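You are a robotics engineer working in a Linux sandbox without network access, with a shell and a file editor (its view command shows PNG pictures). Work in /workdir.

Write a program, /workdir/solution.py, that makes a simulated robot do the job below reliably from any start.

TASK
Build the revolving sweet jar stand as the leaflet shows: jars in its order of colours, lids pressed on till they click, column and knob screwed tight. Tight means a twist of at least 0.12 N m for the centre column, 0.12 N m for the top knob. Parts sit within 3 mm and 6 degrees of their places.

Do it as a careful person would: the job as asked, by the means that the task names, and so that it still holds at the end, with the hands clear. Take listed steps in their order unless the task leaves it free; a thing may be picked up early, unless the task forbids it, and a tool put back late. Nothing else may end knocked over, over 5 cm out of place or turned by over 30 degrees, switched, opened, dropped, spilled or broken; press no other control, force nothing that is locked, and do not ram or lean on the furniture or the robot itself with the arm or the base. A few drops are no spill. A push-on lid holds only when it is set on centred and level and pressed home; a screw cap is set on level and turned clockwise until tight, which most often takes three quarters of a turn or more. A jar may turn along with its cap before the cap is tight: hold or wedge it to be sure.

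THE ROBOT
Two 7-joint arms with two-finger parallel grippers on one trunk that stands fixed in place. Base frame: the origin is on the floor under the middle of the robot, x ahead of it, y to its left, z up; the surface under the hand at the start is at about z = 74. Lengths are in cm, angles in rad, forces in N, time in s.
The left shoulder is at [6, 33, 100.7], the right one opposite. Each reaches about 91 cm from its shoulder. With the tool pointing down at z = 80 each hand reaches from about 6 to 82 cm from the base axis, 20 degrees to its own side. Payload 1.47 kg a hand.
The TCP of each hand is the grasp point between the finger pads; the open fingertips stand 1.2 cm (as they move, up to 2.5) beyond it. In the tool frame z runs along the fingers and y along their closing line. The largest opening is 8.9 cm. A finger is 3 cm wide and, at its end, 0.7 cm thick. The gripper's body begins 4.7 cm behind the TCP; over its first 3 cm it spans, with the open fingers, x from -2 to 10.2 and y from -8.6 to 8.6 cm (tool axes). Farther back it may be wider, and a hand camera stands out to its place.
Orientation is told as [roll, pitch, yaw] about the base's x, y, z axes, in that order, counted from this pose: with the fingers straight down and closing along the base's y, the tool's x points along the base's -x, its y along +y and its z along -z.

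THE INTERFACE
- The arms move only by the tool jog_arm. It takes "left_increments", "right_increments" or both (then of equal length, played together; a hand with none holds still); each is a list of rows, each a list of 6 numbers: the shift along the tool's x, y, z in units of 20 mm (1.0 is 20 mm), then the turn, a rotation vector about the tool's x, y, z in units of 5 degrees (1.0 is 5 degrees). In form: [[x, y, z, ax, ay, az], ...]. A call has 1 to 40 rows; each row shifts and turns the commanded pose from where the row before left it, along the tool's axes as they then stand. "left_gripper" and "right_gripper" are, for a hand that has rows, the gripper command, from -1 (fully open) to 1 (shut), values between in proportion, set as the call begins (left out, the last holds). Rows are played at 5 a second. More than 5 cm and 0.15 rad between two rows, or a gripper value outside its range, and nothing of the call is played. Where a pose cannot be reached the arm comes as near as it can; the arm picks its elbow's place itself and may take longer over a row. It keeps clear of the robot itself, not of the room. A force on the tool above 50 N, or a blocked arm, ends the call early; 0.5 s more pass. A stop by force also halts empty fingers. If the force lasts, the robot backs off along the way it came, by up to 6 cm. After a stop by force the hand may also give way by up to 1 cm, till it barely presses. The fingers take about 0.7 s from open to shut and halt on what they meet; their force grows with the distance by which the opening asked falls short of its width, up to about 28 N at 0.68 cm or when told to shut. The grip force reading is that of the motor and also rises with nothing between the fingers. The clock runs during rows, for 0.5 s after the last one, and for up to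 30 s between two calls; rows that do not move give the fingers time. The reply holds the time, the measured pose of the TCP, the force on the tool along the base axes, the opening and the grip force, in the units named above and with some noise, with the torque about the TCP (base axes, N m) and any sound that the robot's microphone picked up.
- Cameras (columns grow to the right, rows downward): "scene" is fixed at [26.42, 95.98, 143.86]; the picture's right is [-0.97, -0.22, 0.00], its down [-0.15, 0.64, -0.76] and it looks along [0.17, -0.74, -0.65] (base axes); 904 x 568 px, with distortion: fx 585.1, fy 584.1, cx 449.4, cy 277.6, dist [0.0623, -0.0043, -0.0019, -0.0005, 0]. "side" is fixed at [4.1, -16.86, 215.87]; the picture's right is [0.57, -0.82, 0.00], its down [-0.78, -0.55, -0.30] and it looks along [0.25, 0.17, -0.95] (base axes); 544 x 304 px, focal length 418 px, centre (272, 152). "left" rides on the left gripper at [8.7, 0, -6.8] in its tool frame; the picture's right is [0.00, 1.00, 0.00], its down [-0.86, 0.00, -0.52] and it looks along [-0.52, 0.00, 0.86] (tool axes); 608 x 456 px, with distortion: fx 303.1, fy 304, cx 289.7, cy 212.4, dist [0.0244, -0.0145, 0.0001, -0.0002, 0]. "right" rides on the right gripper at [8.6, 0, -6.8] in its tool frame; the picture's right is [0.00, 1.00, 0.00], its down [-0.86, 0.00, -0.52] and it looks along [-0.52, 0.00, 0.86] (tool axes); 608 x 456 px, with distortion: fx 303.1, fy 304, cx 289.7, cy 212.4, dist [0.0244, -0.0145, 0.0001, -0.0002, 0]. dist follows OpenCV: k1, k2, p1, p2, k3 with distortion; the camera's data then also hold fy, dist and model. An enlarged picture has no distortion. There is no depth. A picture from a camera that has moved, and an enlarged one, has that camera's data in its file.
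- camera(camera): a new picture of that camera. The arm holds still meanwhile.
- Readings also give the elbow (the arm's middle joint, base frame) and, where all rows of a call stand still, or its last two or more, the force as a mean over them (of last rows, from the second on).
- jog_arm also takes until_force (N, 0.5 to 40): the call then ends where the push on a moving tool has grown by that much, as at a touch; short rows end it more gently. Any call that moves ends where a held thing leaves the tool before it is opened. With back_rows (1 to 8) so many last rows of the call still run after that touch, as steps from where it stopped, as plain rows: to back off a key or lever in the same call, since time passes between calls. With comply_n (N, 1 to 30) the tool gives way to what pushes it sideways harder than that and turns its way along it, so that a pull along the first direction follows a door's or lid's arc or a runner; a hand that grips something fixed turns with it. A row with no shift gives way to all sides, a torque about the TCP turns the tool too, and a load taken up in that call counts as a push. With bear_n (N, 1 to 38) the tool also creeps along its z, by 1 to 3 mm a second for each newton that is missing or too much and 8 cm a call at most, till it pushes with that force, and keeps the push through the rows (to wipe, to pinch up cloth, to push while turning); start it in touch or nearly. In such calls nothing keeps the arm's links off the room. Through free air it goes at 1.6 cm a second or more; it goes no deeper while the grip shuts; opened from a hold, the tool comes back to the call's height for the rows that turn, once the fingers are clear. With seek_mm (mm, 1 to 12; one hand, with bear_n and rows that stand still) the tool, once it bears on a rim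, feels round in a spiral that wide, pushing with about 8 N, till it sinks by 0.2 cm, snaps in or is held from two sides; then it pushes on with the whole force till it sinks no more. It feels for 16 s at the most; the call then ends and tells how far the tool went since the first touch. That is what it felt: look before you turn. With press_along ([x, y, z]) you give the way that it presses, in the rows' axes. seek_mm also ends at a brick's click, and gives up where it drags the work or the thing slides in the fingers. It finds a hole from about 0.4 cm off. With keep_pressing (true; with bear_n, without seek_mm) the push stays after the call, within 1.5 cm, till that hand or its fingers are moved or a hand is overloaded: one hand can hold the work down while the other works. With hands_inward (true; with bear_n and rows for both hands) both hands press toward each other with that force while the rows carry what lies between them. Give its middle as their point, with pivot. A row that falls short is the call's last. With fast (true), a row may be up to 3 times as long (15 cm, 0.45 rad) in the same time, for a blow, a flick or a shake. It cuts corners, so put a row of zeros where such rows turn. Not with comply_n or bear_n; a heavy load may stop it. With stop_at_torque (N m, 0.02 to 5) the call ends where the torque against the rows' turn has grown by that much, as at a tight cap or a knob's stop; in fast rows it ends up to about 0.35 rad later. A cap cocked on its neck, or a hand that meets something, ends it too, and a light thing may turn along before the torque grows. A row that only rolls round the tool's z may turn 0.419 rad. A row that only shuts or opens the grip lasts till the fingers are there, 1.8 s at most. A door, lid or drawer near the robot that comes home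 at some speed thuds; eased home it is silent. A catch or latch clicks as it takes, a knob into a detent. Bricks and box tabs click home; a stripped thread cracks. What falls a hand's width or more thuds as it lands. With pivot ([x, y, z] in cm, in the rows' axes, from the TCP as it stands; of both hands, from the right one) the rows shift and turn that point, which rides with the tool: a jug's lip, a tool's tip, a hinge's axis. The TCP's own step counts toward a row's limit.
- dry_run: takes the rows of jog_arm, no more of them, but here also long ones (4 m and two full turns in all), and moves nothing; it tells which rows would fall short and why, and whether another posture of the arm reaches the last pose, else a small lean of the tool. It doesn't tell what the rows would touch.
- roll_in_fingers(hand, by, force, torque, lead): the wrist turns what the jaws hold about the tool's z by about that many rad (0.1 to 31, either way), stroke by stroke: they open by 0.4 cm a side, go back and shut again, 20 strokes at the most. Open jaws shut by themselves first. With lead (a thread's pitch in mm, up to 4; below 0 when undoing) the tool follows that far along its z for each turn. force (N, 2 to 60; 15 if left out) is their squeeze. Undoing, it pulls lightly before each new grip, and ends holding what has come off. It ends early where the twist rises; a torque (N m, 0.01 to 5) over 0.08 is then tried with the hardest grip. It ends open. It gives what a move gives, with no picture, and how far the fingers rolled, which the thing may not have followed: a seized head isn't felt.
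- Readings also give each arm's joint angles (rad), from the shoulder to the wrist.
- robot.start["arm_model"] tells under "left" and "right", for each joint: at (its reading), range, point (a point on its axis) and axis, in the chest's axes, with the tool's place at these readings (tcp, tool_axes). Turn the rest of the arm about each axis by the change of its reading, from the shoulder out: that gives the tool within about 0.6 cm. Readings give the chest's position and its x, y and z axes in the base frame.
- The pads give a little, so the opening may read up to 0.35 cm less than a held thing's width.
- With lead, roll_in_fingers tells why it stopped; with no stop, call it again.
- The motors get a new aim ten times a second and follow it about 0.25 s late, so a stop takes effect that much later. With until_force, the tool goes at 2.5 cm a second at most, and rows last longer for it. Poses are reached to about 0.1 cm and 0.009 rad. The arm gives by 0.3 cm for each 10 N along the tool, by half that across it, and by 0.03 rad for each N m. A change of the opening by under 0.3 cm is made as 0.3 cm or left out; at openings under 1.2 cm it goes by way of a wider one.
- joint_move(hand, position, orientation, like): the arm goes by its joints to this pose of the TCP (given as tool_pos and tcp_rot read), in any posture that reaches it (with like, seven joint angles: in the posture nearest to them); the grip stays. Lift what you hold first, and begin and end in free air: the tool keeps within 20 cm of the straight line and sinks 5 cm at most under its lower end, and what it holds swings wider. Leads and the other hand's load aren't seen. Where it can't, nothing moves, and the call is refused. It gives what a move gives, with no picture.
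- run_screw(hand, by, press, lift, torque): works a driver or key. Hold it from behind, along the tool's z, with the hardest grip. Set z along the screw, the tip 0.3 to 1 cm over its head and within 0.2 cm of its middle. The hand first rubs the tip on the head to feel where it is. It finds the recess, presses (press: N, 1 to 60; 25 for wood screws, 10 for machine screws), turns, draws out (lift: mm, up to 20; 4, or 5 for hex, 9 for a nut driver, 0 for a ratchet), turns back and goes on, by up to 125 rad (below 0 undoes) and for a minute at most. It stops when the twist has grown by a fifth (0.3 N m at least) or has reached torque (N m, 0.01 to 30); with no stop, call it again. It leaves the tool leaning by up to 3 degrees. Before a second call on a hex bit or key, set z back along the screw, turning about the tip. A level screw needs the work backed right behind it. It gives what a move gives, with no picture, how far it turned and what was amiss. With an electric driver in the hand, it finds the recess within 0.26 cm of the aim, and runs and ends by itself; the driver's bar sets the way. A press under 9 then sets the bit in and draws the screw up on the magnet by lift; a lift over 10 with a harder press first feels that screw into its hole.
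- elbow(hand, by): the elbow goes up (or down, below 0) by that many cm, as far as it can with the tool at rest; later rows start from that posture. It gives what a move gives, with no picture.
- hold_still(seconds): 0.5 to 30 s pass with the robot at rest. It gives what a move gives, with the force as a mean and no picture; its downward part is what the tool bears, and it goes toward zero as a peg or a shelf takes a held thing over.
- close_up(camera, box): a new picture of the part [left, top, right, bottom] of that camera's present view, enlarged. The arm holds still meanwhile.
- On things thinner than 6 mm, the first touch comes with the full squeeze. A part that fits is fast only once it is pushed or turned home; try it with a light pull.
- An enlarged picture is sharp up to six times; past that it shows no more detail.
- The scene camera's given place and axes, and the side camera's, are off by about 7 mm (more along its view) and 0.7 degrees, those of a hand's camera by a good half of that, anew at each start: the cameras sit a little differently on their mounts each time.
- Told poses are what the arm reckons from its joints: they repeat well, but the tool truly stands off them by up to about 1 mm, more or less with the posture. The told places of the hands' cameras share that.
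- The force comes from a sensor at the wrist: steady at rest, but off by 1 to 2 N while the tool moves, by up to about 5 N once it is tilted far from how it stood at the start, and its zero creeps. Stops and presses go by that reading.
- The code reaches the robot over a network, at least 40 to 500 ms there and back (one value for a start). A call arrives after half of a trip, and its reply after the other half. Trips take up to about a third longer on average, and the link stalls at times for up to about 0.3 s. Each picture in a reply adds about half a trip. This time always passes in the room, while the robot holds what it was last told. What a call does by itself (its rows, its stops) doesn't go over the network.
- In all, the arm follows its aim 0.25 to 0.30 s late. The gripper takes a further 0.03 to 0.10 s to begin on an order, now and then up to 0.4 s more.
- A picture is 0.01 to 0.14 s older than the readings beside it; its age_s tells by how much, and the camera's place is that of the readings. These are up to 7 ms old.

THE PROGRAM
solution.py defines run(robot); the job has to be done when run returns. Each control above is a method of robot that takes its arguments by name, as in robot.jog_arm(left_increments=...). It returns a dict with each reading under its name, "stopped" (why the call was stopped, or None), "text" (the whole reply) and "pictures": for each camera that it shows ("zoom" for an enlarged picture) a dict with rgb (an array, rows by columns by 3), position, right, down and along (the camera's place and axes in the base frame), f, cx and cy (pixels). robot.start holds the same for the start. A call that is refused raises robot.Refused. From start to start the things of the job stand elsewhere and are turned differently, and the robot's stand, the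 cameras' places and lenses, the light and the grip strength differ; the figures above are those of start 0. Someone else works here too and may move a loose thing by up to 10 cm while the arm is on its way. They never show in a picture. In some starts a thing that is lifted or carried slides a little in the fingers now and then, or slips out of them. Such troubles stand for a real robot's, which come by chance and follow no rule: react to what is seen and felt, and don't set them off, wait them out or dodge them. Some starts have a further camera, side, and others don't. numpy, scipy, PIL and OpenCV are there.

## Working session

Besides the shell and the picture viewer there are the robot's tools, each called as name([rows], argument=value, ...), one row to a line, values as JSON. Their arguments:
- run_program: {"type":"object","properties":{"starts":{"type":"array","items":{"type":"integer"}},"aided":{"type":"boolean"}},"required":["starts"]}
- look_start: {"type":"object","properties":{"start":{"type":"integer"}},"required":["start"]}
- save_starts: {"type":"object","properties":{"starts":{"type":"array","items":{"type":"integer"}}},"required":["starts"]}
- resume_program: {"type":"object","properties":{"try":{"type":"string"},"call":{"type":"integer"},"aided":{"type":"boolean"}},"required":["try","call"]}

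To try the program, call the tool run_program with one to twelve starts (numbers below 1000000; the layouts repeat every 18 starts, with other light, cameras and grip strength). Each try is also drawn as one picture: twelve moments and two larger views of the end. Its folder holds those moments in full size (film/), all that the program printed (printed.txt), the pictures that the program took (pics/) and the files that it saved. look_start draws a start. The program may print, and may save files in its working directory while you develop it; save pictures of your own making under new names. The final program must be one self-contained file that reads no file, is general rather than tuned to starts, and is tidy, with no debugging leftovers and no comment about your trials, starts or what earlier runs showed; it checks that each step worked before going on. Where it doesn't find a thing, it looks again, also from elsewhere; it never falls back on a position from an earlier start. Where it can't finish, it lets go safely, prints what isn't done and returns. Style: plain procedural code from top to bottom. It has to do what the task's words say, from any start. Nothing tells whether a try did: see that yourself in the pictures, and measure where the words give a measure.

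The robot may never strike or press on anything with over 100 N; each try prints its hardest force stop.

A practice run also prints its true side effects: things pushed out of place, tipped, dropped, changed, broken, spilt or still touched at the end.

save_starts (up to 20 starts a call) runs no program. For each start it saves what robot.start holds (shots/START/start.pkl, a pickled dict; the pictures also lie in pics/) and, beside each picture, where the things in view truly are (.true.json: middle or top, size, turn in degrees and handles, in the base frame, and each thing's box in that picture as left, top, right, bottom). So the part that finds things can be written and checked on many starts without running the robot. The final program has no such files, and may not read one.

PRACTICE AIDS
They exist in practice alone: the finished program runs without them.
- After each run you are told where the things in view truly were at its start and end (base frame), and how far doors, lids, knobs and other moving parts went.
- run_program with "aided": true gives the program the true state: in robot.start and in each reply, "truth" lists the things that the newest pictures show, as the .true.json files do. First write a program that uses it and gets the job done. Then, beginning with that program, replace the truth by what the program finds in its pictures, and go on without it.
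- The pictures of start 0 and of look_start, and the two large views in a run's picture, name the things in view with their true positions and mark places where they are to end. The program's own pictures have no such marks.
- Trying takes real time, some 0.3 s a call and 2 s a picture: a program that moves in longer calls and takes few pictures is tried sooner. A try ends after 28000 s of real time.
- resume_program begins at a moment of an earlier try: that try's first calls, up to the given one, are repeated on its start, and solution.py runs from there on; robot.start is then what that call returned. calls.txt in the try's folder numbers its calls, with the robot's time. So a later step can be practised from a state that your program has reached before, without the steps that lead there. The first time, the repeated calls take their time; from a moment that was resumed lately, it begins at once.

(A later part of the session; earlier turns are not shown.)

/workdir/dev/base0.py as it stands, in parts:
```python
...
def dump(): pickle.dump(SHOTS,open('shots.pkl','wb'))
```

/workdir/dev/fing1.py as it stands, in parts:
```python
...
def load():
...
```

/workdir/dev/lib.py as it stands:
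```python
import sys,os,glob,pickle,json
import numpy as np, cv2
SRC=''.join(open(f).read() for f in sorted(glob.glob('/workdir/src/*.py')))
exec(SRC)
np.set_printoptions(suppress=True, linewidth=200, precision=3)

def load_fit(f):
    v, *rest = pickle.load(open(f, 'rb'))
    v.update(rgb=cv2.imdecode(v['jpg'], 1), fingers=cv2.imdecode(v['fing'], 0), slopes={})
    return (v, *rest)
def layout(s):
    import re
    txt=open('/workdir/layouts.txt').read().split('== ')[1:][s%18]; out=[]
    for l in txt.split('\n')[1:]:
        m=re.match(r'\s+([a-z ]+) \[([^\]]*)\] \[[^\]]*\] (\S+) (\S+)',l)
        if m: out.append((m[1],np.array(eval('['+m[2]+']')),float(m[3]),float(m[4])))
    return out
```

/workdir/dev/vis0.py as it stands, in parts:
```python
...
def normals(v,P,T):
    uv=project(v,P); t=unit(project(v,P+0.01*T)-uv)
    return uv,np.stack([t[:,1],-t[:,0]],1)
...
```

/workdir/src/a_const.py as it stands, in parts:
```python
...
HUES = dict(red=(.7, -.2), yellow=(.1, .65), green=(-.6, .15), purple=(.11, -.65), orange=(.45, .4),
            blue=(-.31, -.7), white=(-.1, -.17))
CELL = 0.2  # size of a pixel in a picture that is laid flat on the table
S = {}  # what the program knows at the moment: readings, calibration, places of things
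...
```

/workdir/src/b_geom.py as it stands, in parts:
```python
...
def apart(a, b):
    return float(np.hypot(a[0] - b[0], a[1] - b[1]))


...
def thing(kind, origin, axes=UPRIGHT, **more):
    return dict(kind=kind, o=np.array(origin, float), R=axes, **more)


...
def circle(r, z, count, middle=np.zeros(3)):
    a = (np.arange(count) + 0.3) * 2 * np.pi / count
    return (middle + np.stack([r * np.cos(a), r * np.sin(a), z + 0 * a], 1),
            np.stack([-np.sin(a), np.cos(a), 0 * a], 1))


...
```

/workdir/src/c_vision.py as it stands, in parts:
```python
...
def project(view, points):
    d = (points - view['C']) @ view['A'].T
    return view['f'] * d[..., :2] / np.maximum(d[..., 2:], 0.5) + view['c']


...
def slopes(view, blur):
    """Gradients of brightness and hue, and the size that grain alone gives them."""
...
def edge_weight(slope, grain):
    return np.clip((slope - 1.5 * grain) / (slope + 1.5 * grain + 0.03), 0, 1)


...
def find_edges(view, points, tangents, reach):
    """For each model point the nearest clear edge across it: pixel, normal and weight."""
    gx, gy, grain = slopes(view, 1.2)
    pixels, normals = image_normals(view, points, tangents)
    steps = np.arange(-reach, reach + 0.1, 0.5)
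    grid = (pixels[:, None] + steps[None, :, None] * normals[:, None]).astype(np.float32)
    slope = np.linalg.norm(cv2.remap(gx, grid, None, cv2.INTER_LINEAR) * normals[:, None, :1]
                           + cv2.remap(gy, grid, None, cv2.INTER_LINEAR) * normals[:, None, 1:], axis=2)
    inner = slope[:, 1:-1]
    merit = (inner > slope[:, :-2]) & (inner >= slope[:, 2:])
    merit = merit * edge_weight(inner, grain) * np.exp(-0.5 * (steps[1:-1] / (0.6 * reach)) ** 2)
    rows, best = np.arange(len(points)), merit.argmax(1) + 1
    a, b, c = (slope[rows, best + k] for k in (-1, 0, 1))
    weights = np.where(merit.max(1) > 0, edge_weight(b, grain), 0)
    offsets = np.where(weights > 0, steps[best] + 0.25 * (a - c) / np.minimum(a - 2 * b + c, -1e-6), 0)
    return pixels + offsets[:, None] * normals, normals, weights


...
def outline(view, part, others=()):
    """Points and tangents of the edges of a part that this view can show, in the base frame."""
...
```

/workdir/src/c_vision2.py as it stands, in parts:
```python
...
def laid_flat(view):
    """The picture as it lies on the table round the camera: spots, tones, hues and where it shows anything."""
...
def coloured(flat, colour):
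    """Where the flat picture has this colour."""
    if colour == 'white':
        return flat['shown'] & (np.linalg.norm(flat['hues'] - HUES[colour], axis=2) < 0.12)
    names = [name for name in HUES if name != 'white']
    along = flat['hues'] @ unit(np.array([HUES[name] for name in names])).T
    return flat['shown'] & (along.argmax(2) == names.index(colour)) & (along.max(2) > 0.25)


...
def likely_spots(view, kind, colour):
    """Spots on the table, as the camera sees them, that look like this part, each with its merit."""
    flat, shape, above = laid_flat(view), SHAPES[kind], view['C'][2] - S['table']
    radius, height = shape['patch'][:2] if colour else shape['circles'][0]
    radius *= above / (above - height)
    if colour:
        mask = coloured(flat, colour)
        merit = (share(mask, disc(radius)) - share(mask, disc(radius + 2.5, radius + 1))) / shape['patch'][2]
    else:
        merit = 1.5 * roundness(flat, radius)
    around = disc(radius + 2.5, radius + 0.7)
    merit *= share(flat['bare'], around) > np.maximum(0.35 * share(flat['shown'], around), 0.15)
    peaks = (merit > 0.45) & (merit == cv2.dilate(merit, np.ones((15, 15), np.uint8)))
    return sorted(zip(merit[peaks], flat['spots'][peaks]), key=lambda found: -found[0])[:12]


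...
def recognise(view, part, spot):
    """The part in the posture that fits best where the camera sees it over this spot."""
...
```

```bash
cd /workdir && cat > dev/t_lay.py <<'E'
exec(open('dev/lib.py').read())
for s in range(18):
    T=layout(s); out=[]
    for n,c,yaw,tilt in T:
        k=n.split()[0][:3] if 'sweet' in n else {'centre column':'COL','jar lid':'lid','jar stand foot':'FOOT','large jar carrier':'LC','small jar carrier':'SC','thrust bearing':'b','top knob':'KN'}[n]
        out.append('%s%.0f,%.0f'%(k,c[0],c[1])+('@%.0f'%yaw if tilt>45 else ''))
    print(s,' '.join(out))
E
python3 dev/t_lay.py; python3 - <<'E'
import pickle,numpy as np
d=pickle.load(open('/workdir/shots/0/start.pkl','rb'))
print(d.keys()); print(d['arm_model'])
E
cat dev/ik0.py | head -60
```

```text
0 blu54,-30 COL58,21 gre41,55 lid32,22 lid66,32 FOOT46,16 LC48,39 ora31,38 pur30,-33 red50,62 SC56,-11 b44,3 b67,23 KN61,13@-28 whi30,-13 yel42,-11
1 blu31,-21 COL55,21@74 gre28,49 lid26,40 lid65,63 FOOT40,22 LC44,46 ora37,62 pur45,-17 red26,75 SC46,-0 b56,-13 b65,36 KN61,-6@26 whi45,-27 yel28,-5
2 blu44,-11 COL71,15@-136 gre45,51 lid41,36 lid43,64 FOOT56,22 LC60,45 ora53,76 pur43,-20 red55,63 SC65,-6 b64,59 b78,40 KN49,-2@30 whi71,-27 yel41,-3
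3 blu45,-18 COL67,30@-149 gre43,60 lid35,33 lid78,48 FOOT48,17 LC49,40 ora35,47 pur38,-21 red55,58 SC50,-1 b66,4 b71,39 KN67,19@-11 whi47,-26 yel36,-1
4 blu62,-5 COL60,44@-48 gre25,59 lid36,68 lid65,56 FOOT41,25 LC43,48 ora27,50 pur28,-16 red46,63 SC41,0 b53,64 b57,14 KN26,31@-59 whi40,-22 yel24,10
5 blu41,-13 COL71,24@108 gre49,73 lid38,38 lid42,69 FOOT55,29 LC58,48 ora40,46 pur48,6 red79,55 SC64,2 b68,-12 b72,38 KN71,47@-5 whi45,-22 yel55,-28
6 blu29,-16 COL57,21@169 gre35,56 lid27,27 lid30,67 FOOT41,18 LC42,37 ora26,38 pur40,-33 red47,62 SC44,-11 b46,5 b54,12 KN62,34@-28 whi53,-32 yel26,-6
7 blu57,-28 COL61,20@3 gre58,44 lid23,26 lid44,56 FOOT42,12 LC41,36 ora26,41 pur27,-23 red36,60 SC42,-15 b26,10 b55,31 KN58,-14@-114 whi37,-31 yel24,-7
8 blu34,-10 COL67,28@92 gre31,59 lid33,39 lid39,69 FOOT45,22 LC48,52 ora30,48 pur62,1 red31,72 SC48,-5 b64,15 b70,14 KN62,28@93 whi40,-20 yel33,2
9 blu30,-7 COL66,8@51 gre31,59 lid36,38 lid44,71 FOOT45,25 LC47,53 ora29,49 pur35,-22 red36,73 SC48,2 b60,60 b66,14 KN58,25@-1 whi48,-18 yel30,3
10 blu30,-16 COL64,43@-47 gre32,54 lid31,31 lid47,65 FOOT45,23 LC48,43 ora31,43 pur53,-25 red58,58 SC46,-8 b28,21 b66,33 KN48,10@170 whi60,-8 yel32,-27
11 blu44,-4 COL79,40@157 gre40,52 lid40,28 lid57,56 FOOT53,11 LC56,42 ora41,38 pur77,-33 red48,69 SC58,-8 b70,63 b75,-10 KN70,5@-154 whi62,-37 yel40,-28
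12 blu56,-34 COL54,15 gre48,54 lid22,23 lid33,59 FOOT42,8 LC44,29 ora30,24 pur27,-26 red34,49 SC48,-12 b62,6 b63,22 KN33,-4@-123 whi37,-27 yel29,-12
13 blu38,-21 COL68,4@57 gre39,65 lid34,34 lid68,56 FOOT50,18 LC54,41 ora39,44 pur45,-32 red37,54 SC51,-5 b62,22 b77,26 KN69,-10@-40 whi54,-24 yel34,-9
14 blu43,-21 COL78,8@80 gre70,57 lid43,32 lid61,58 FOOT55,18 LC56,39 ora45,59 pur39,-30 red41,42 SC57,-5 b51,-23 b71,21 KN72,-11@147 whi56,-33 yel40,-11
15 blu36,-29 COL67,13@-104 gre63,66 lid34,33 lid36,63 FOOT53,20 LC52,44 ora33,40 pur68,-12 red45,60 SC51,-1 b68,34 b78,34 KN72,1@132 whi38,-16 yel34,-2
16 blu29,-8 COL66,36@86 gre60,66 lid34,39 lid38,66 FOOT48,25 LC48,48 ora33,48 pur29,-22 red57,74 SC46,2 b60,34 b65,11 KN62,20@74 whi45,-22 yel30,1
17 blu67,-13 COL70,23@6 gre48,73 lid42,39 lid57,67 FOOT55,23 LC57,45 ora42,58 pur42,-19 red55,81 SC68,3 b70,31 b73,44 KN46,4@94 whi57,-18 yel47,-4
dict_keys(['stopped', 'text', 'time_s', 'left_tool_pos', 'left_tcp_rot', 'left_force', 'left_ft_torque', 'left_finger_gap', 'left_finger_force', 'left_joint angles', 'left_elbow', 'right_tool_pos', 'right_tcp_rot', 'right_force', 'right_ft_torque', 'right_finger_gap', 'right_finger_force', 'right_joint angles', 'right_elbow', 'chest position', 'chest axes', 'pictures', 'arm_model'])
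{'left': {'at': [1.57481, -0.50492, -1.15611, 2.09684, -0.47909, 1.29695, -2.53212], 'range': [[-3.05433, 3.05433], [-2.02458, 2.05949], [-3.05433, 3.05433], [-0.05236, 3.15905], [-3.05433, 3.05433], [-1.65806, 3.10669], [-3.05433, 3.05433]], 'point': [[6.0, 33.0, 0.0], [6.0, 33.0, 0.0], [6.06, 47.17, 25.64], [10.85, 45.3, 26.67], [41.46, 28.29, 24.02], [41.46, 28.29, 24.02], [47.69, 23.94, 14.31]], 'axis': [[0.0, 0.0, -1.0], [1.0, -0.004, 0.0], [-0.0019, -0.4837, -0.8752], [0.4061, 0.7994, -0.4427], [-0.7893, 0.551, 0.2709], [0.5727, 0.8198, 0.0012], [-0.0004, -0.0012, 1.0]], 'slides': [False, False, False, False, False, False, False], 'tcp': [47.7, 23.96, -0.67], 'tool_axes': [[-1.0, 0.0003, -0.0004], [0.0003, 1.0, 0.0012], [0.0004, 0.0012, -1.0]]}, 'right': {'at': [1.49016, -0.40247, -0.88052, 2.00469, -0.31329, 1.40988, -2.43927], 'range': [[-3.05433, 3.05433], [-2.02458, 2.05949], [-3.05433, 3.05433], [-0.05236, 3.15905], [-3.05433, 3.05433], [-1.65806, 3.10669], [-3.05433, 3.05433]], 'point': [[6.0, -33.0, 0.0], [6.0, -33.0, 0.0], [5.08, -44.44, 26.96], [9.36, -41.7, 28.27], [37.6, -20.9, 30.05], [37.6, -20.9, 30.05], [43.41, -16.01, 20.35]], 'axis': [[0.0, 0.0, 1.0], [-0.9968, 0.0805, 0.0], [-0.0315, -0.3905, 0.9201], [-0.5776, 0.7584, 0.302], [0.7534, 0.6377, -0.1605], [-0.6463, 0.7631, -0.0022], [0.0012, -0.0018, -1.0]], 'slides': [False, False, False, False, False, False, False], 'tcp': [43.43, -16.04, 5.37], 'tool_axes': [[-1.0, -0.0004, -0.0012], [-0.0004, 1.0, -0.0018], [0.0012, -0.0018, -1.0]]}}
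import pickle,numpy as np
from scipy.spatial.transform import Rotation as Rot
from scipy.optimize import least_squares
np.set_printoptions(suppress=True,linewidth=200,precision=2)
d=pickle.load(open('shots/0/start.pkl','rb')); m=d['arm_model']['left']
R0=np.diag([-1.,1.,-1.])
def fk(q):
    R=np.eye(3);t=np.zeros(3);pts=[]
    for i in range(7):
        p=np.array(m['point'][i]);pts.append(R@p+t); Ri=Rot.from_rotvec(np.array(m['axis'][i])*(q[i]-m['at'][i])).as_matrix()
        t=R@(p-Ri@p)+t; R=R@Ri
    return R@m['tcp']+t+[0,0,100.7],R@np.array(m['tool_axes']).T,np.array(pts)+[0,0,100.7]
for q4 in (0,.2,.4,.6,1,2,2.5,2.8,3,3.15):
    p,R,P=fk([0,0,0,q4,0,0,0]); print(q4,np.linalg.norm(P[4]-P[0]).round(1),P[3],P[4])
lo,hi=np.array(m['range']).T
for x in (22,26,30,35,45,60,70,75,77):
  for z in (77,90,105):
    R=Rot.from_euler('z',np.pi).as_matrix()@R0
    def res(q):
        p,Rq,_=fk(q); return np.r_[p-[x,33,z],20*Rot.from_matrix(Rq.T@R).as_rotvec(),.01*q[2],.01*q[4]]
    s=least_squares(res,[0,0,0,2,0,1,0],bounds=(lo,hi)); print(x-6,z,s.x,round(np.linalg.norm(s.fun[:6]),2))
S=pickle.load(open('runs/006_start7/shots.pkl','rb'))
for t,h,p,r in S:
    if t[0]=='v' and t[-1]!='w': print(h,t,r[h+'_joint angles'],r[h+'_elbow'],r[h+"_tcp_rot"],r.get(h+" joints allow a turn about the tool's z of"))
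```

```bash
cd /workdir && ls runs/*/f*jar*.jpg | head -30; cat dev/sheet.py; cat dev/colstat.py; python3 dev/sheet.py v/s.jpg 3 500 runs/*/f*jar*.jpg
```

```text
runs/011_start0/f001_c7_jar.jpg
runs/011_start0/f002_c8_jar.jpg
runs/011_start0/f003_c13_jar.jpg
runs/011_start0/f005_c17_jar.jpg
runs/011_start0/f006_c21_jar.jpg
runs/011_start0/f010_c34_jar.jpg
runs/013_start0/f001_c2_jar.jpg
runs/013_start0/f003_c6_jar.jpg
runs/013_start0/f004_c10_jar.jpg
runs/013_start0/f008_c23_jar.jpg
runs/014_start0/f001_c5_jar.jpg
runs/014_start0/f002_c7_jar.jpg
runs/014_start0/f003_c9_jar.jpg
import sys, glob, cv2, numpy as np
out, cols, w = sys.argv[1], int(sys.argv[2]), int(sys.argv[3])
fs = [f for a in sys.argv[4:] for f in sorted(glob.glob(a))]
ims = []
for f in fs:
    im = cv2.imread(f); h = int(w * .75)
    s = min(w / im.shape[1], h / im.shape[0]); im = cv2.resize(im, None, fx=s, fy=s, interpolation=cv2.INTER_AREA)
    t = np.zeros((h, w, 3), np.uint8); t[:im.shape[0], :im.shape[1]] = im[:h, :w]
    cv2.putText(t, f.split('/')[-1][:40], (3, h - 5), 0, .4, (0, 255, 255), 1); ims.append(t)
while len(ims) % cols: ims.append(np.zeros_like(ims[0]))
cv2.imwrite(out, np.vstack([np.hstack(ims[i:i + cols]) for i in range(0, len(ims), cols)]))
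print(len(fs))
exec(open('dev/lib.py').read())
st={}
for s in (1,2,3,4,5,6,8,9):
    V=pickle.load(open(f'runs/015_start{s}/survey.pkl','rb'))['views']
    for v in V:
        lg=np.log(v['rgb'].astype(np.float32)+8)
        G=np.array([(x,y,74) for x in range(40,66) for y in range(-35,75)],float)
        px=np.round(project(v,G)).astype(int); k=((px>5)&(px<[600,450])).all(1)&((G-v['C'])@v['A'][2]>5); px=px[k]; px=px[v['fingers'][px[:,1],px[:,0]]==0]
        smp=lg[px[:,1],px[:,0]]; t=np.median(smp,0)
        l=lg-t; F=np.dstack([l.mean(2),l[...,0]-l[...,1],l[...,1]-l[...,2]])
        st.setdefault('table',[]).append([np.exp(t).mean()/100,t[0]-t[1],t[1]-t[2],0,0,0])
        for n,c,yaw,tilt in layout(s):
            if np.hypot(*(c-v['C'])[:2])>32: continue
            r,z={'jar lid':(1.7,1),'thrust bearing':(1.1,1),'jar stand foot':(5,1.2),'large jar carrier':(6,.4),'small jar carrier':(6,.4),'top knob':(.6,1.4),'centre column':(.6,1.6)}.get(n,(1.3,3.6))
            P=circle(r,0,30)[0]+[c[0],c[1],74+z]; px=np.round(project(v,P)).astype(int)
            if not ((px>5)&(px<[600,450])).all() or v['fingers'][px[:,1],px[:,0]].any(): continue
            f=F[px[:,1],px[:,0]]; st.setdefault(n,[]).append(np.r_[np.median(f,0),f.std(0)])
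for n,x in st.items():
    x=np.array(x); print('%-20s'%n,len(x),'min',x.min(0)[:3].round(2),'med',np.median(x,0).round(2),'max',x.max(0)[:3].round(2))
13
```

View /workdir/v/s.jpg

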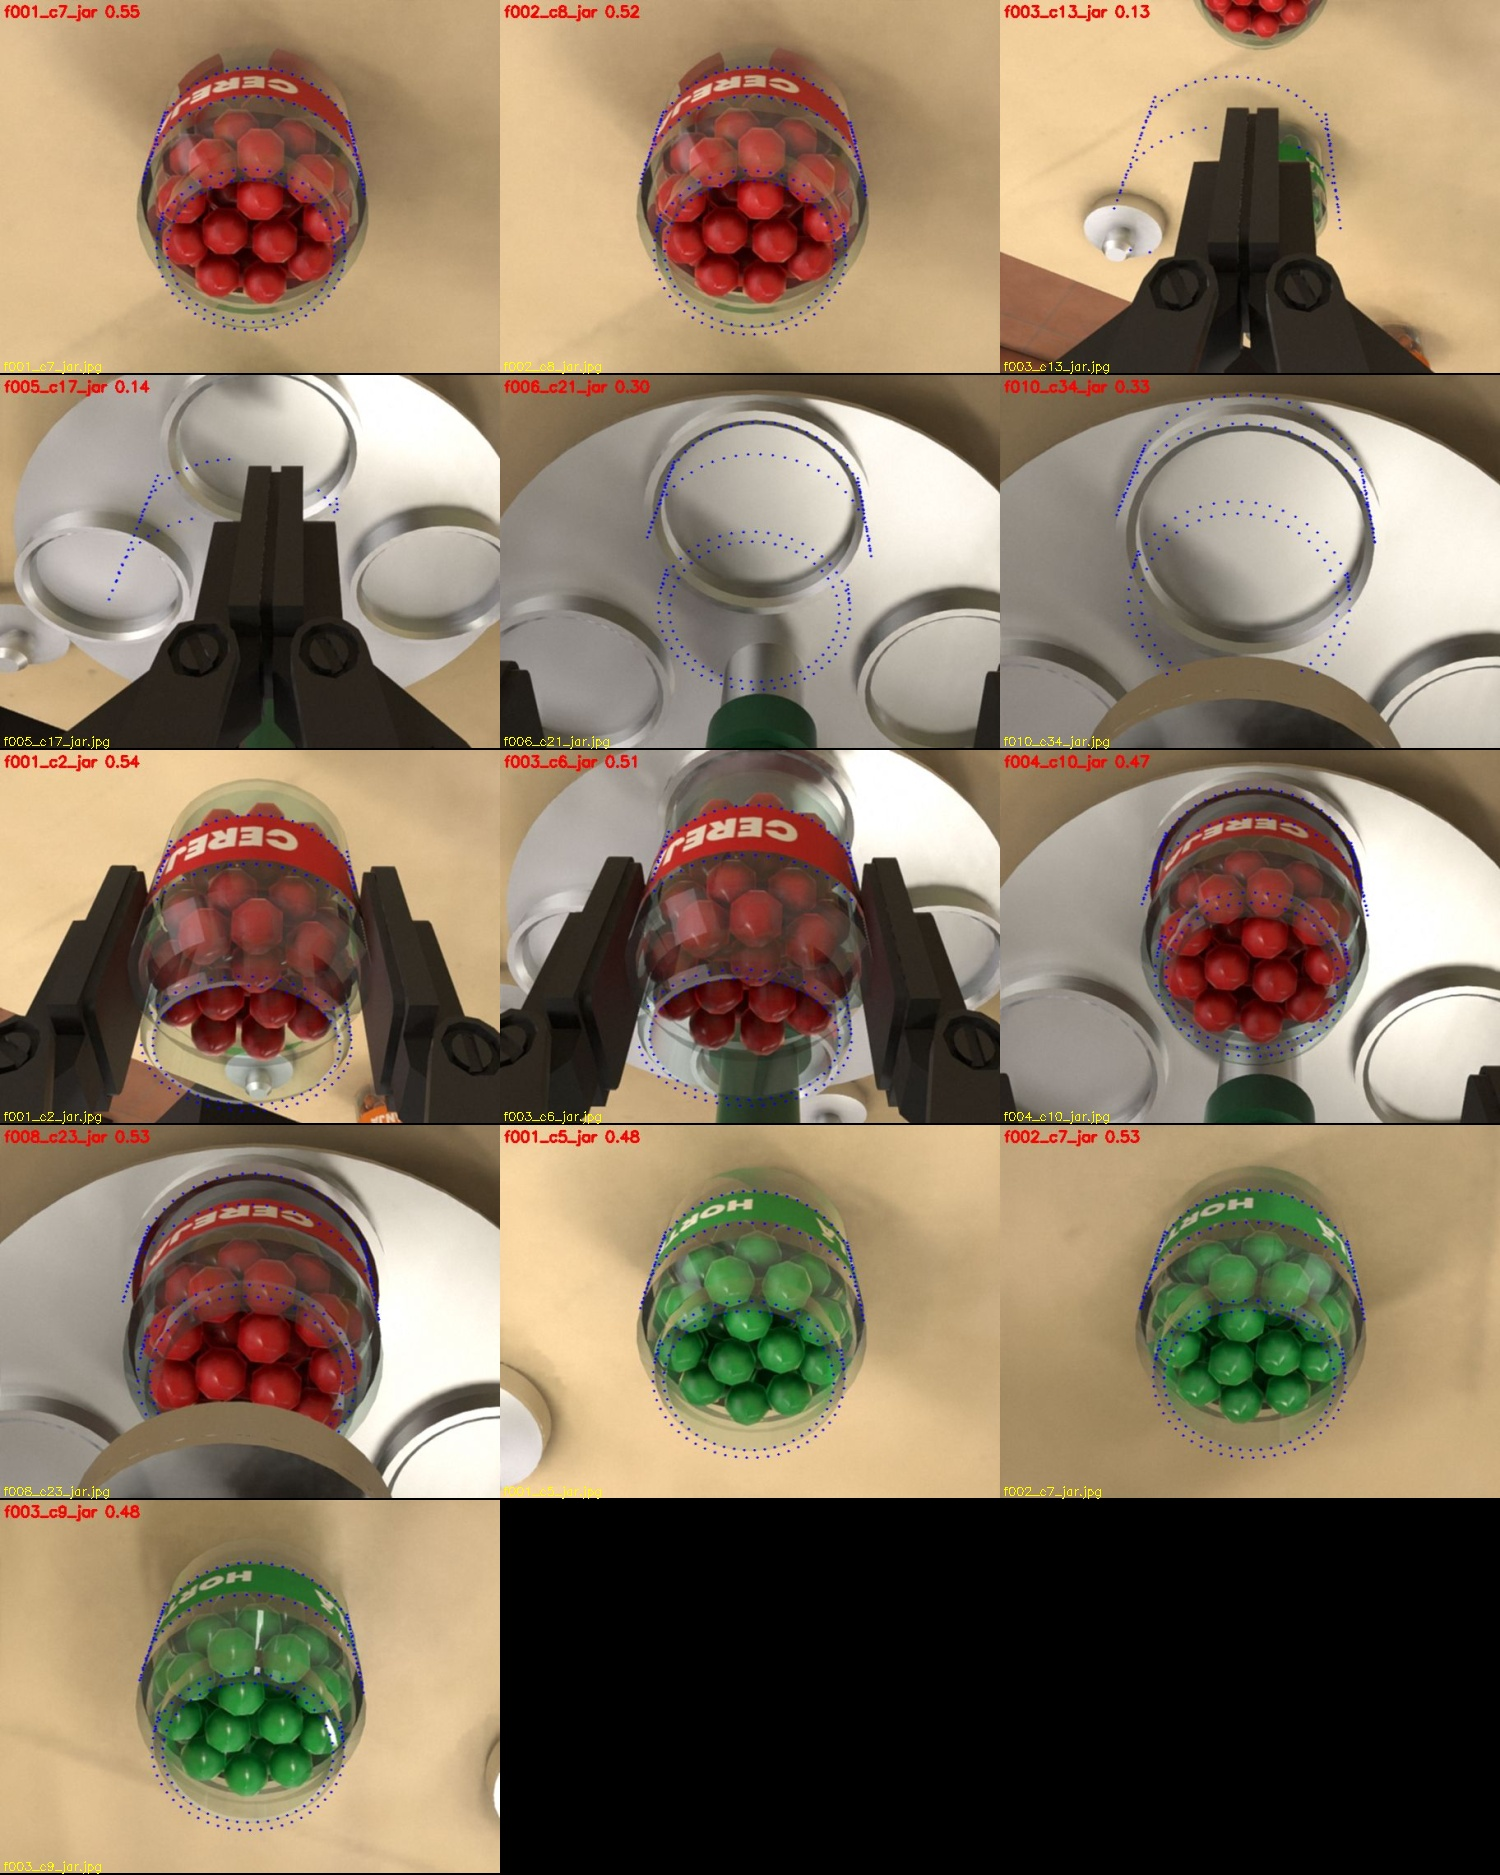

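```bash
cd /workdir && cat > dev/t_hue.py <<'E'
exec(open('dev/lib.py').read())
for s in (1,2,3,4,5,6,8,9):
    V=pickle.load(open(f'runs/015_start{s}/survey.pkl','rb'))['views']
    S.clear(); S.update(left={},right={},table=74.0,things={},mistakes=[])
    out={}
    for v in V:
        f=laid_flat(v)
        for n,c,yaw,tilt in layout(s):
            if 'sweet' not in n or apart(c,v['C'])>34: continue
            top=np.array([c[0],c[1],77.6]); spot=v['C']+(top-v['C'])*(74-v['C'][2])/(77.6-v['C'][2])
            k=(np.linalg.norm(f['spots']-spot,axis=2)<1.9)
            if k.sum()==0 or not f['shown'][k].all(): continue
            h=np.median(f['hues'][k],0)
            out.setdefault(n[:3],[]).append('%.0f/%.2f'%(np.degrees(np.arctan2(h[1],h[0])),np.linalg.norm(h)))
    print(s,S['left']['table hue'].round(2),S['right']['table hue'].round(2),' '.join(k+':'+','.join(x) for k,x in sorted(out.items())))
print({k:round(np.degrees(np.arctan2(h[1],h[0]))) for k,h in HUES.items()})
E
python3 dev/t_hue.py
```

```text
1 [0.07 0.19] [0.1  0.24] blu:-114/0.72 gre:160/0.76 ora:35/0.56 pur:-75/1.02,-85/0.62 red:-17/0.79 whi:-122/0.20 yel:83/0.68
2 [0.13 0.26] [0.19 0.27] blu:-122/1.07,-111/0.63 gre:156/1.24,162/0.58 ora:51/0.90 pur:-85/0.57 red:-14/0.88 whi:-128/0.22 yel:85/1.12,86/0.59
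3 [0.11 0.19] [0.11 0.22] blu:-122/1.06,-115/0.64 gre:160/0.88 ora:47/0.81,27/0.40 pur:-81/0.73 red:-21/0.68 whi:-123/0.19 yel:84/0.87,86/0.56
4 [0.12 0.24] [0.11 0.26] blu:-115/0.80 gre:159/0.66 ora:42/0.62 pur:-80/0.79,-87/0.61 red:-13/0.97 whi:-124/0.22 yel:85/0.53
5 [0.15 0.27] [0.17 0.29] blu:-119/1.03,-113/0.60 gre:156/1.18 ora:52/0.91 pur:-87/0.57,-84/0.64 whi:-125/0.22 yel:84/0.75
6 [0.12 0.28] [0.13 0.28] blu:-119/0.96,-113/0.73 gre:160/0.75 ora:33/0.47 pur:-72/1.15 red:-15/0.97 whi:-118/0.20 yel:84/0.67
8 [0.14 0.24] [0.13 0.26] blu:-119/1.01 gre:156/0.73 ora:45/0.73 pur:-86/0.58,-86/0.60 red:-10/1.13 whi:-118/0.21,-124/0.22 yel:86/0.64,86/0.65
9 [0.11 0.24] [0.14 0.26] blu:-117/0.89 gre:155/0.75 ora:47/0.69 pur:-82/0.69 red:-10/1.25 whi:-119/0.20,-129/0.20 yel:85/0.58,86/0.66
{'red': -16, 'yellow': 81, 'green': 166, 'purple': -80, 'orange': 42, 'blue': -114, 'white': -120}
```

```bash
cd /workdir && cat > dev/t_6.py <<'E'
exec(open('dev/lib.py').read())
s=6
V=pickle.load(open(f'runs/015_start{s}/survey.pkl','rb'))['views']
S.clear(); S.update(left={},right={},table=74.0,things={},mistakes=[])
ims=[]
for v in V[3:]:
    print(v['C'])
    im=v['rgb'][:,:,::-1].copy()
    for kind,colour in (('jar','purple'),('jar','blue'),('jar','white'),('jar','yellow'),('lid',None)):
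        for merit,spot in likely_spots(v,kind,colour):
            p=recognise(v,thing(kind,spot,name='x',colour=colour),spot); print(kind,colour,round(merit,2),spot,p['o'],round(p['score'],2))
            for u in project(v,outline(v,p)[0]): cv2.circle(im,tuple(int(a) for a in np.round(u*8)),4,(255,0,0) if colour else (0,0,255),-1,cv2.LINE_AA,3)
    ims.append(im)
cv2.imwrite('v/s.jpg',np.hstack(ims))
E
python3 dev/t_6.py
```

```text
[ 48.272  53.564 115.167]
jar blue 0.57 [46.4 31.4 74. ] [46.602 34.689 74.   ] 0.58
jar blue 0.54 [35.6 35.4 74. ] [36.508 38.194 74.   ] 0.25
jar blue 0.48 [26.6 25.2 74. ] [28.981 28.532 74.   ] 0.39
jar blue 0.48 [26.8 25.2 74. ] [29.059 28.513 74.   ] 0.42
jar blue 0.48 [26.4 25.4 74. ] [29.056 28.517 74.   ] 0.42
jar blue 0.48 [26.6 25.4 74. ] [29.061 28.516 74.   ] 0.41
jar blue 0.48 [26.8 25.4 74. ] [28.919 28.547 74.   ] 0.41
jar blue 0.48 [27.  25.4 74. ] [29.058 28.514 74.   ] 0.42
jar blue 0.48 [26.2 25.6 74. ] [28.994 28.517 74.   ] 0.41
jar blue 0.48 [26.4 25.6 74. ] [29.052 28.506 74.   ] 0.41
jar blue 0.48 [26.6 25.6 74. ] [29.062 28.516 74.   ] 0.41
jar blue 0.48 [26.8 25.6 74. ] [29.057 28.517 74.   ] 0.42
jar white 0.95 [29.2 14.2 74. ] [31.792 17.84  74.   ] 0.45
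jar white 0.95 [29.4 14.2 74. ] [31.797 17.843 74.   ] 0.44
jar white 0.88 [26.6 25.8 74. ] [29.061 28.517 74.   ] 0.41
jar white 0.88 [26.8 25.8 74. ] [29.057 28.513 74.   ] 0.41
jar white 0.88 [26.4 26.  74. ] [29.764 29.989 74.   ] 0.3
jar white 0.88 [26.6 26.  74. ] [29.764 29.99  74.   ] 0.3
jar white 0.88 [26.8 26.  74. ] [29.764 29.998 74.   ] 0.3
jar white 0.88 [26.6 26.2 74. ] [28.879 28.56  74.   ] 0.35
jar white 0.88 [26.8 26.2 74. ] [29.763 30.    74.   ] 0.3
jar white 0.83 [65.6 11.2 74. ] [64.369 14.537 74.   ] 0.48
jar white 0.79 [56.6 44.  74. ] [56.543 45.089 74.   ] 0.52
jar white 0.79 [56.8 44.  74. ] [56.537 45.086 74.   ] 0.53
lid None 1.29 [26.6 26.  74. ] [27.161 26.624 74.   ] 0.8
lid None 1.23 [29.4 13.8 74. ] [29.845 14.833 74.   ] 0.86
lid None 1.22 [56.8 44.4 74. ] [56.592 44.573 74.   ] 0.92
lid None 1.04 [62.8 33.6 74. ] [62.4   33.491 74.   ] 0.55
lid None 0.9 [22.6 35.  74. ] [24.208 36.3   74.   ] 0.7
lid None 0.74 [26.2 37.8 74. ] [26.481 37.518 74.   ] 0.69
lid None 0.59 [33.8 56.4 74. ] [34.736 55.962 74.   ] 0.7
lid None 0.58 [53.8 10.6 74. ] [53.714 13.382 74.   ] 0.56
lid None 0.54 [47.4 31.6 74. ] [46.696 32.771 74.   ] 0.27
lid None 0.53 [37.  31.8 74. ] [37.54  32.407 74.   ] 0.41
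lid None 0.47 [62.4 18.8 74. ] [62.517 19.379 74.   ] 0.48
lid None 0.45 [37.2 42.  74. ] [38.166 41.564 74.   ] 0.21
[ 44.332  79.756 114.887]
jar blue 0.72 [44.2 43.2 74. ] [45.969 46.643 74.   ] 0.35
jar blue 0.45 [30.  65.6 74. ] [32.107 68.034 74.   ] 0.29
jar blue 0.45 [30.2 65.6 74. ] [32.044 67.965 74.   ] 0.29
jar blue 0.45 [30.4 65.6 74. ] [32.101 68.016 74.   ] 0.29
jar blue 0.45 [30.6 65.6 74. ] [32.049 67.942 74.   ] 0.29
jar blue 0.45 [29.6 65.8 74. ] [32.153 68.135 74.   ] 0.35
jar blue 0.45 [29.8 65.8 74. ] [32.153 68.136 74.   ] 0.36
jar blue 0.45 [30.  65.8 74. ] [32.152 68.136 74.   ] 0.35
jar blue 0.45 [30.2 65.8 74. ] [32.153 68.135 74.   ] 0.35
jar blue 0.45 [30.4 65.8 74. ] [32.152 68.137 74.   ] 0.35
jar blue 0.45 [30.6 65.8 74. ] [32.151 68.137 74.   ] 0.35
jar blue 0.45 [29.4 66.  74. ] [31.888 67.772 74.   ] 0.33
jar white 0.92 [30.2 66.  74. ] [32.147 68.137 74.   ] 0.35
jar white 0.92 [30.  66.2 74. ] [32.152 68.136 74.   ] 0.35
jar white 0.92 [30.2 66.2 74. ] [32.152 68.137 74.   ] 0.36
jar white 0.92 [30.4 66.2 74. ] [32.152 68.136 74.   ] 0.36
jar white 0.92 [30.  66.4 74. ] [32.147 68.141 74.   ] 0.34
jar white 0.92 [30.2 66.4 74. ] [32.152 68.138 74.   ] 0.35
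jar white 0.82 [56.6 43.4 74. ] [55.979 47.386 74.   ] 0.42
jar white 0.82 [56.4 43.6 74. ] [55.986 47.379 74.   ] 0.43
jar white 0.82 [56.6 43.6 74. ] [55.985 47.381 74.   ] 0.42
jar white 0.82 [56.8 43.6 74. ] [55.98  47.368 74.   ] 0.42
jar white 0.82 [57.  43.6 74. ] [55.996 47.37  74.   ] 0.42
jar white 0.82 [56.4 43.8 74. ] [55.974 47.36  74.   ] 0.44
lid None 1.29 [30.2 66.2 74. ] [30.544 66.555 74.   ] 0.92
lid None 1.19 [56.8 43.6 74. ] [56.541 44.52  74.   ] 0.88
lid None 1.13 [47.4 59.6 74. ] [47.503 60.268 74.   ] 0.85
lid None 0.96 [34.2 53.6 74. ] [34.256 54.074 74.   ] 0.58
lid None 0.78 [35.2 56.  74. ] [35.005 56.317 74.   ] 0.74
lid None 0.65 [25.6 36.4 74. ] [25.811 37.434 74.   ] 0.66
```

View /workdir/v/s.jpg

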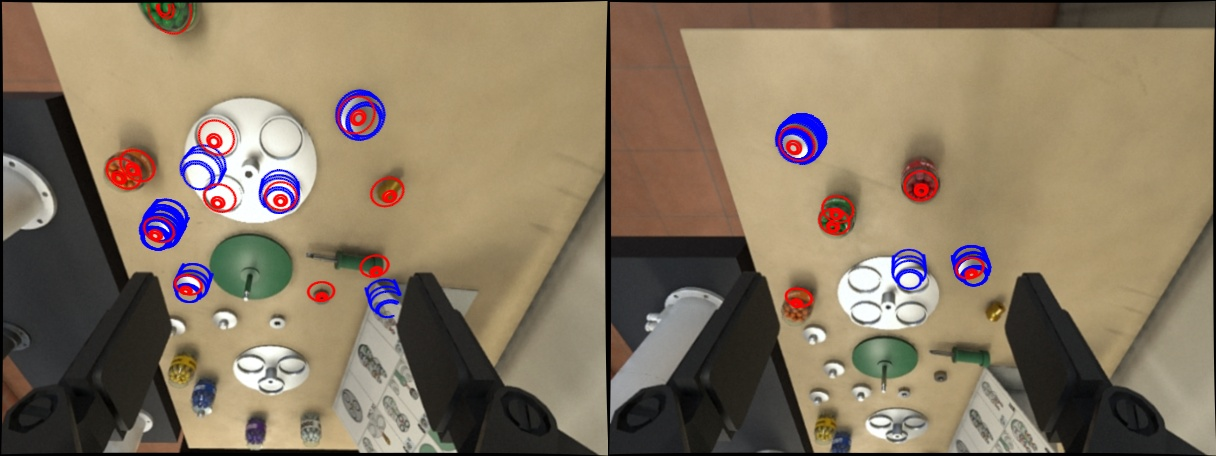

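```bash
cd /workdir && python3 - <<'E'
import re
p='src/c_vision2.py'; s=open(p).read()
s=s.replace("""    peaks = (merit > 0.45) & (merit == cv2.dilate(merit, np.ones((15, 15), np.uint8)))
    return sorted(zip(merit[peaks], flat['spots'][peaks]), key=lambda found: -found[0])[:12]
""","""    merit, found = cv2.GaussianBlur(merit, (0, 0), 2.0 if colour else 0.5), []
    while merit.max() > 0.4 and len(found) < 14:
        row, col = np.unravel_index(merit.argmax(), merit.shape)
        found.append((float(merit[row, col]), flat['spots'][row, col]))
        cv2.circle(merit, (int(col), int(row)), int(radius / CELL), 0, -1)
    return found
""")
s=s.replace("(along.max(2) > 0.25)","(along.max(2) > (0.4 if colour in ('blue', 'purple') else 0.25))")
open(p,'w').write(s)
p='src/c_vision.py'; s=open(p).read()
s=s.replace("""    weights = np.where(merit.max(1) > 0, edge_weight(b, grain), 0)
    offsets = np.where(weights > 0, steps[best] + 0.25 * (a - c) / np.minimum(a - 2 * b + c, -1e-6), 0)
""","""    weights = np.where(merit.max(1) > 0, edge_weight(b, grain) * square[rows, best], 0)
    offsets = np.where(weights > 0, steps[best] + 0.25 * (a - c) / np.minimum(a - 2 * b + c, -1e-6), 0)
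""")
s=s.replace("""    slope = np.linalg.norm(cv2.remap(gx, grid, None, cv2.INTER_LINEAR) * normals[:, None, :1]
                           + cv2.remap(gy, grid, None, cv2.INTER_LINEAR) * normals[:, None, 1:], axis=2)
    inner = slope[:, 1:-1]
    merit = (inner > slope[:, :-2]) & (inner >= slope[:, 2:])
    merit = merit * edge_weight""","""    gx, gy = (cv2.remap(g, grid, None, cv2.INTER_LINEAR) for g in (gx, gy))
    slope = np.linalg.norm(gx * normals[:, None, :1] + gy * normals[:, None, 1:], axis=2)
    askew = np.linalg.norm(gx * normals[:, None, 1:] - gy * normals[:, None, :1], axis=2)
    square = np.clip(1.4 - 2 * (askew - grain) / (slope + 1e-6), 0, 1)
    inner = slope[:, 1:-1]
    merit = ((inner > slope[:, :-2]) & (inner >= slope[:, 2:])) * square[:, 1:-1]
    merit = merit * edge_weight""")
open(p,'w').write(s)
E
cat > dev/t_cand.py <<'E'
exec(open('dev/lib.py').read())
rows=[]
for s in (1,2,3,4,5,6,8,9):
    V=pickle.load(open(f'runs/015_start{s}/survey.pkl','rb'))['views']
    S.clear(); S.update(left={},right={},table=74.0,things={},mistakes=[])
    T=layout(s)
    for v in V:
        f=laid_flat(v); gx,gy,gr=slopes(f,1.0); g=np.sqrt((gx*gx+gy*gy).sum(2))
        for kind,colour in (('jar','white'),('lid',None),('bearing',None)):
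            for merit,spot in likely_spots(v,kind,colour):
                p=recognise(v,thing(kind,spot,name='x',colour=colour),spot)
                c=min(T,key=lambda t:apart(t[1],p['o'])-(7 if 'carrier' in t[0] else 0)); d=apart(c[1],p['o'])
                lab=c[0] if d<(10 if 'carrier' in c[0] else 3.5) else '?'
                r=np.linalg.norm(f['spots']-spot,axis=2); k=(r<2.0)&(r>1.0) if kind!='bearing' else (r<1.3)
                rows.append((kind,lab,s,round(d,1),round(merit,2),round(p['score'],2),round(float(np.median(g[k])),3),round(float(np.median(f['light'][k])),2),np.median(f['hues'][k],0).round(2),p['o'][:2].round(0),round(apart(spot,v['C']))))
pickle.dump(rows,open('v/cand.pkl','wb'))
for kind in ('jar','lid','bearing'):
    for lab in sorted({r[1] for r in rows}):
        x=np.array([r[4:8] for r in rows if r[0]==kind and r[1]==lab])
        if len(x): print('%-8s on %-18s n%3d'%(kind,lab,len(x)),'merit',np.percentile(x[:,0],[0,50,100]),'score',np.percentile(x[:,1],[0,50,100]),'tex',np.percentile(x[:,2],[0,50,100]),'light',np.percentile(x[:,3],[0,50,100]))
E
python3 dev/t_cand.py
```

```text
jar      on ?                  n174 merit [0.4  0.66 0.95] score [0.11 0.28 0.64] tex [0.013 0.096 0.295] light [-1.81  0.07  0.5 ]
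jar      on jar lid            n 20 merit [0.5   0.825 1.03 ] score [0.26 0.3  0.5 ] tex [0.051 0.117 0.153] light [-0.24  0.23  0.45]
jar      on large jar carrier  n 18 merit [0.4   0.485 0.67 ] score [0.1   0.395 0.56 ] tex [0.015 0.055 0.153] light [-0.14   0.085  0.41 ]
jar      on small jar carrier  n 49 merit [0.4  0.42 0.63] score [0.11 0.32 0.63] tex [0.007 0.058 0.219] light [-0.28  0.06  0.62]
jar      on thrust bearing     n  2 merit [0.42 0.44 0.46] score [0.14  0.155 0.17 ] tex [0.178 0.276 0.374] light [-0.35 -0.04  0.27]
jar      on white sweet jar    n 17 merit [0.4  0.93 1.02] score [0.46 0.57 0.73] tex [0.178 0.234 0.376] light [-0.35 -0.06  0.05]
lid      on ?                  n178 merit [0.41 0.64 1.32] score [0.13  0.555 1.   ] tex [0.009 0.099 0.629] light [-1.03  -0.095  0.5  ]
lid      on blue sweet jar     n 37 merit [0.42 0.72 1.39] score [0.32 0.44 0.64] tex [0.25  0.373 0.508] light [-0.93 -0.74 -0.39]
lid      on centre column      n  1 merit [0.42 0.42 0.42] score [0.28 0.28 0.28] tex [0.2 0.2 0.2] light [-0.99 -0.99 -0.99]
lid      on green sweet jar    n 24 merit [0.41 0.7  1.39] score [0.26  0.435 0.55 ] tex [0.235 0.432 0.663] light [-1.39  -0.765 -0.42 ]
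lid      on jar lid            n 24 merit [0.49 1.24 1.31] score [0.62  0.815 0.92 ] tex [0.073 0.098 0.424] light [-0.23   0.205  0.46 ]
lid      on large jar carrier  n 36 merit [0.41  0.505 0.73 ] score [0.14 0.3  0.48] tex [0.011 0.043 0.112] light [-0.2    0.275  0.55 ]
lid      on orange sweet jar   n 36 merit [0.45 0.67 1.21] score [0.3   0.485 0.71 ] tex [0.184 0.411 0.619] light [-0.74  -0.585 -0.22 ]
lid      on purple sweet jar   n 32 merit [0.42 0.82 1.36] score [0.34 0.48 0.6 ] tex [0.178 0.386 0.693] light [-1.14  -0.705 -0.42 ]
lid      on red sweet jar      n 18 merit [0.42 0.72 1.28] score [0.33  0.475 0.59 ] tex [0.342 0.514 0.661] light [-1.06  -0.745 -0.54 ]
lid      on small jar carrier  n 55 merit [0.41 0.53 0.82] score [0.15 0.34 0.61] tex [0.004 0.047 0.109] light [-0.28  0.2   0.65]
lid      on thrust bearing     n 31 merit [0.57 0.88 1.  ] score [0.2  0.38 0.46] tex [0.174 0.243 0.356] light [-0.62 -0.39  0.08]
lid      on top knob           n 17 merit [0.55 0.92 1.13] score [0.23 0.38 0.52] tex [0.46  0.696 0.794] light [-0.75 -0.6  -0.49]
lid      on white sweet jar    n 20 merit [0.43  0.635 1.2  ] score [0.42  0.495 0.57 ] tex [0.101 0.231 0.351] light [-0.31 -0.16  0.04]
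lid      on yellow sweet jar   n 39 merit [0.44 0.7  1.19] score [0.33 0.44 0.81] tex [0.187 0.523 0.787] light [-0.77 -0.62 -0.34]
bearing  on ?                  n253 merit [0.42 0.62 1.07] score [0.18 0.46 0.8 ] tex [0.009 0.158 0.863] light [-1.95 -0.01  0.51]
bearing  on blue sweet jar     n 38 merit [0.42 0.6  1.08] score [0.32 0.47 0.64] tex [0.278 0.463 0.603] light [-1.13 -0.87 -0.17]
bearing  on centre column      n  5 merit [0.53 0.64 0.82] score [0.35 0.43 0.53] tex [0.285 0.31  0.467] light [-1.06 -0.97 -0.73]
bearing  on green sweet jar    n 22 merit [0.46 0.61 1.11] score [0.35  0.505 0.6  ] tex [0.332 0.531 0.933] light [-1.24 -0.93 -0.58]
bearing  on jar lid            n 44 merit [0.47 0.65 0.92] score [0.24 0.56 0.67] tex [0.084 0.144 0.226] light [-0.22   0.125  0.45 ]
bearing  on orange sweet jar   n 21 merit [0.46 0.61 1.09] score [0.32 0.46 0.62] tex [0.29  0.491 0.688] light [-0.92 -0.68 -0.41]
bearing  on purple sweet jar   n 34 merit [0.46  0.595 1.15 ] score [0.27 0.5  0.68] tex [0.268 0.474 0.747] light [-1.15 -0.81 -0.52]
bearing  on red sweet jar      n 19 merit [0.47 0.6  1.14] score [0.38 0.48 0.59] tex [0.323 0.499 0.745] light [-1.24 -0.94 -0.47]
bearing  on small jar carrier  n  4 merit [0.44 0.48 0.6 ] score [0.24  0.275 0.33 ] tex [0.021 0.056 0.101] light [-0.01  0.33  0.48]
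bearing  on thrust bearing     n 44 merit [0.49  0.985 1.28 ] score [0.6  0.84 1.  ] tex [0.156 0.234 0.382] light [-0.71 -0.48  0.45]
bearing  on top knob           n 36 merit [0.51  0.745 1.05 ] score [0.3   0.475 0.77 ] tex [0.389 0.573 0.913] light [-0.9  -0.62 -0.27]
bearing  on white sweet jar    n 22 merit [0.44  0.545 0.62 ] score [0.38 0.52 0.64] tex [0.181 0.263 0.348] light [-0.34  -0.075  0.06 ]
bearing  on yellow sweet jar   n 18 merit [0.48 0.56 1.1 ] score [0.24 0.49 0.65] tex [0.357 0.645 0.957] light [-0.81  -0.715 -0.49 ]
```

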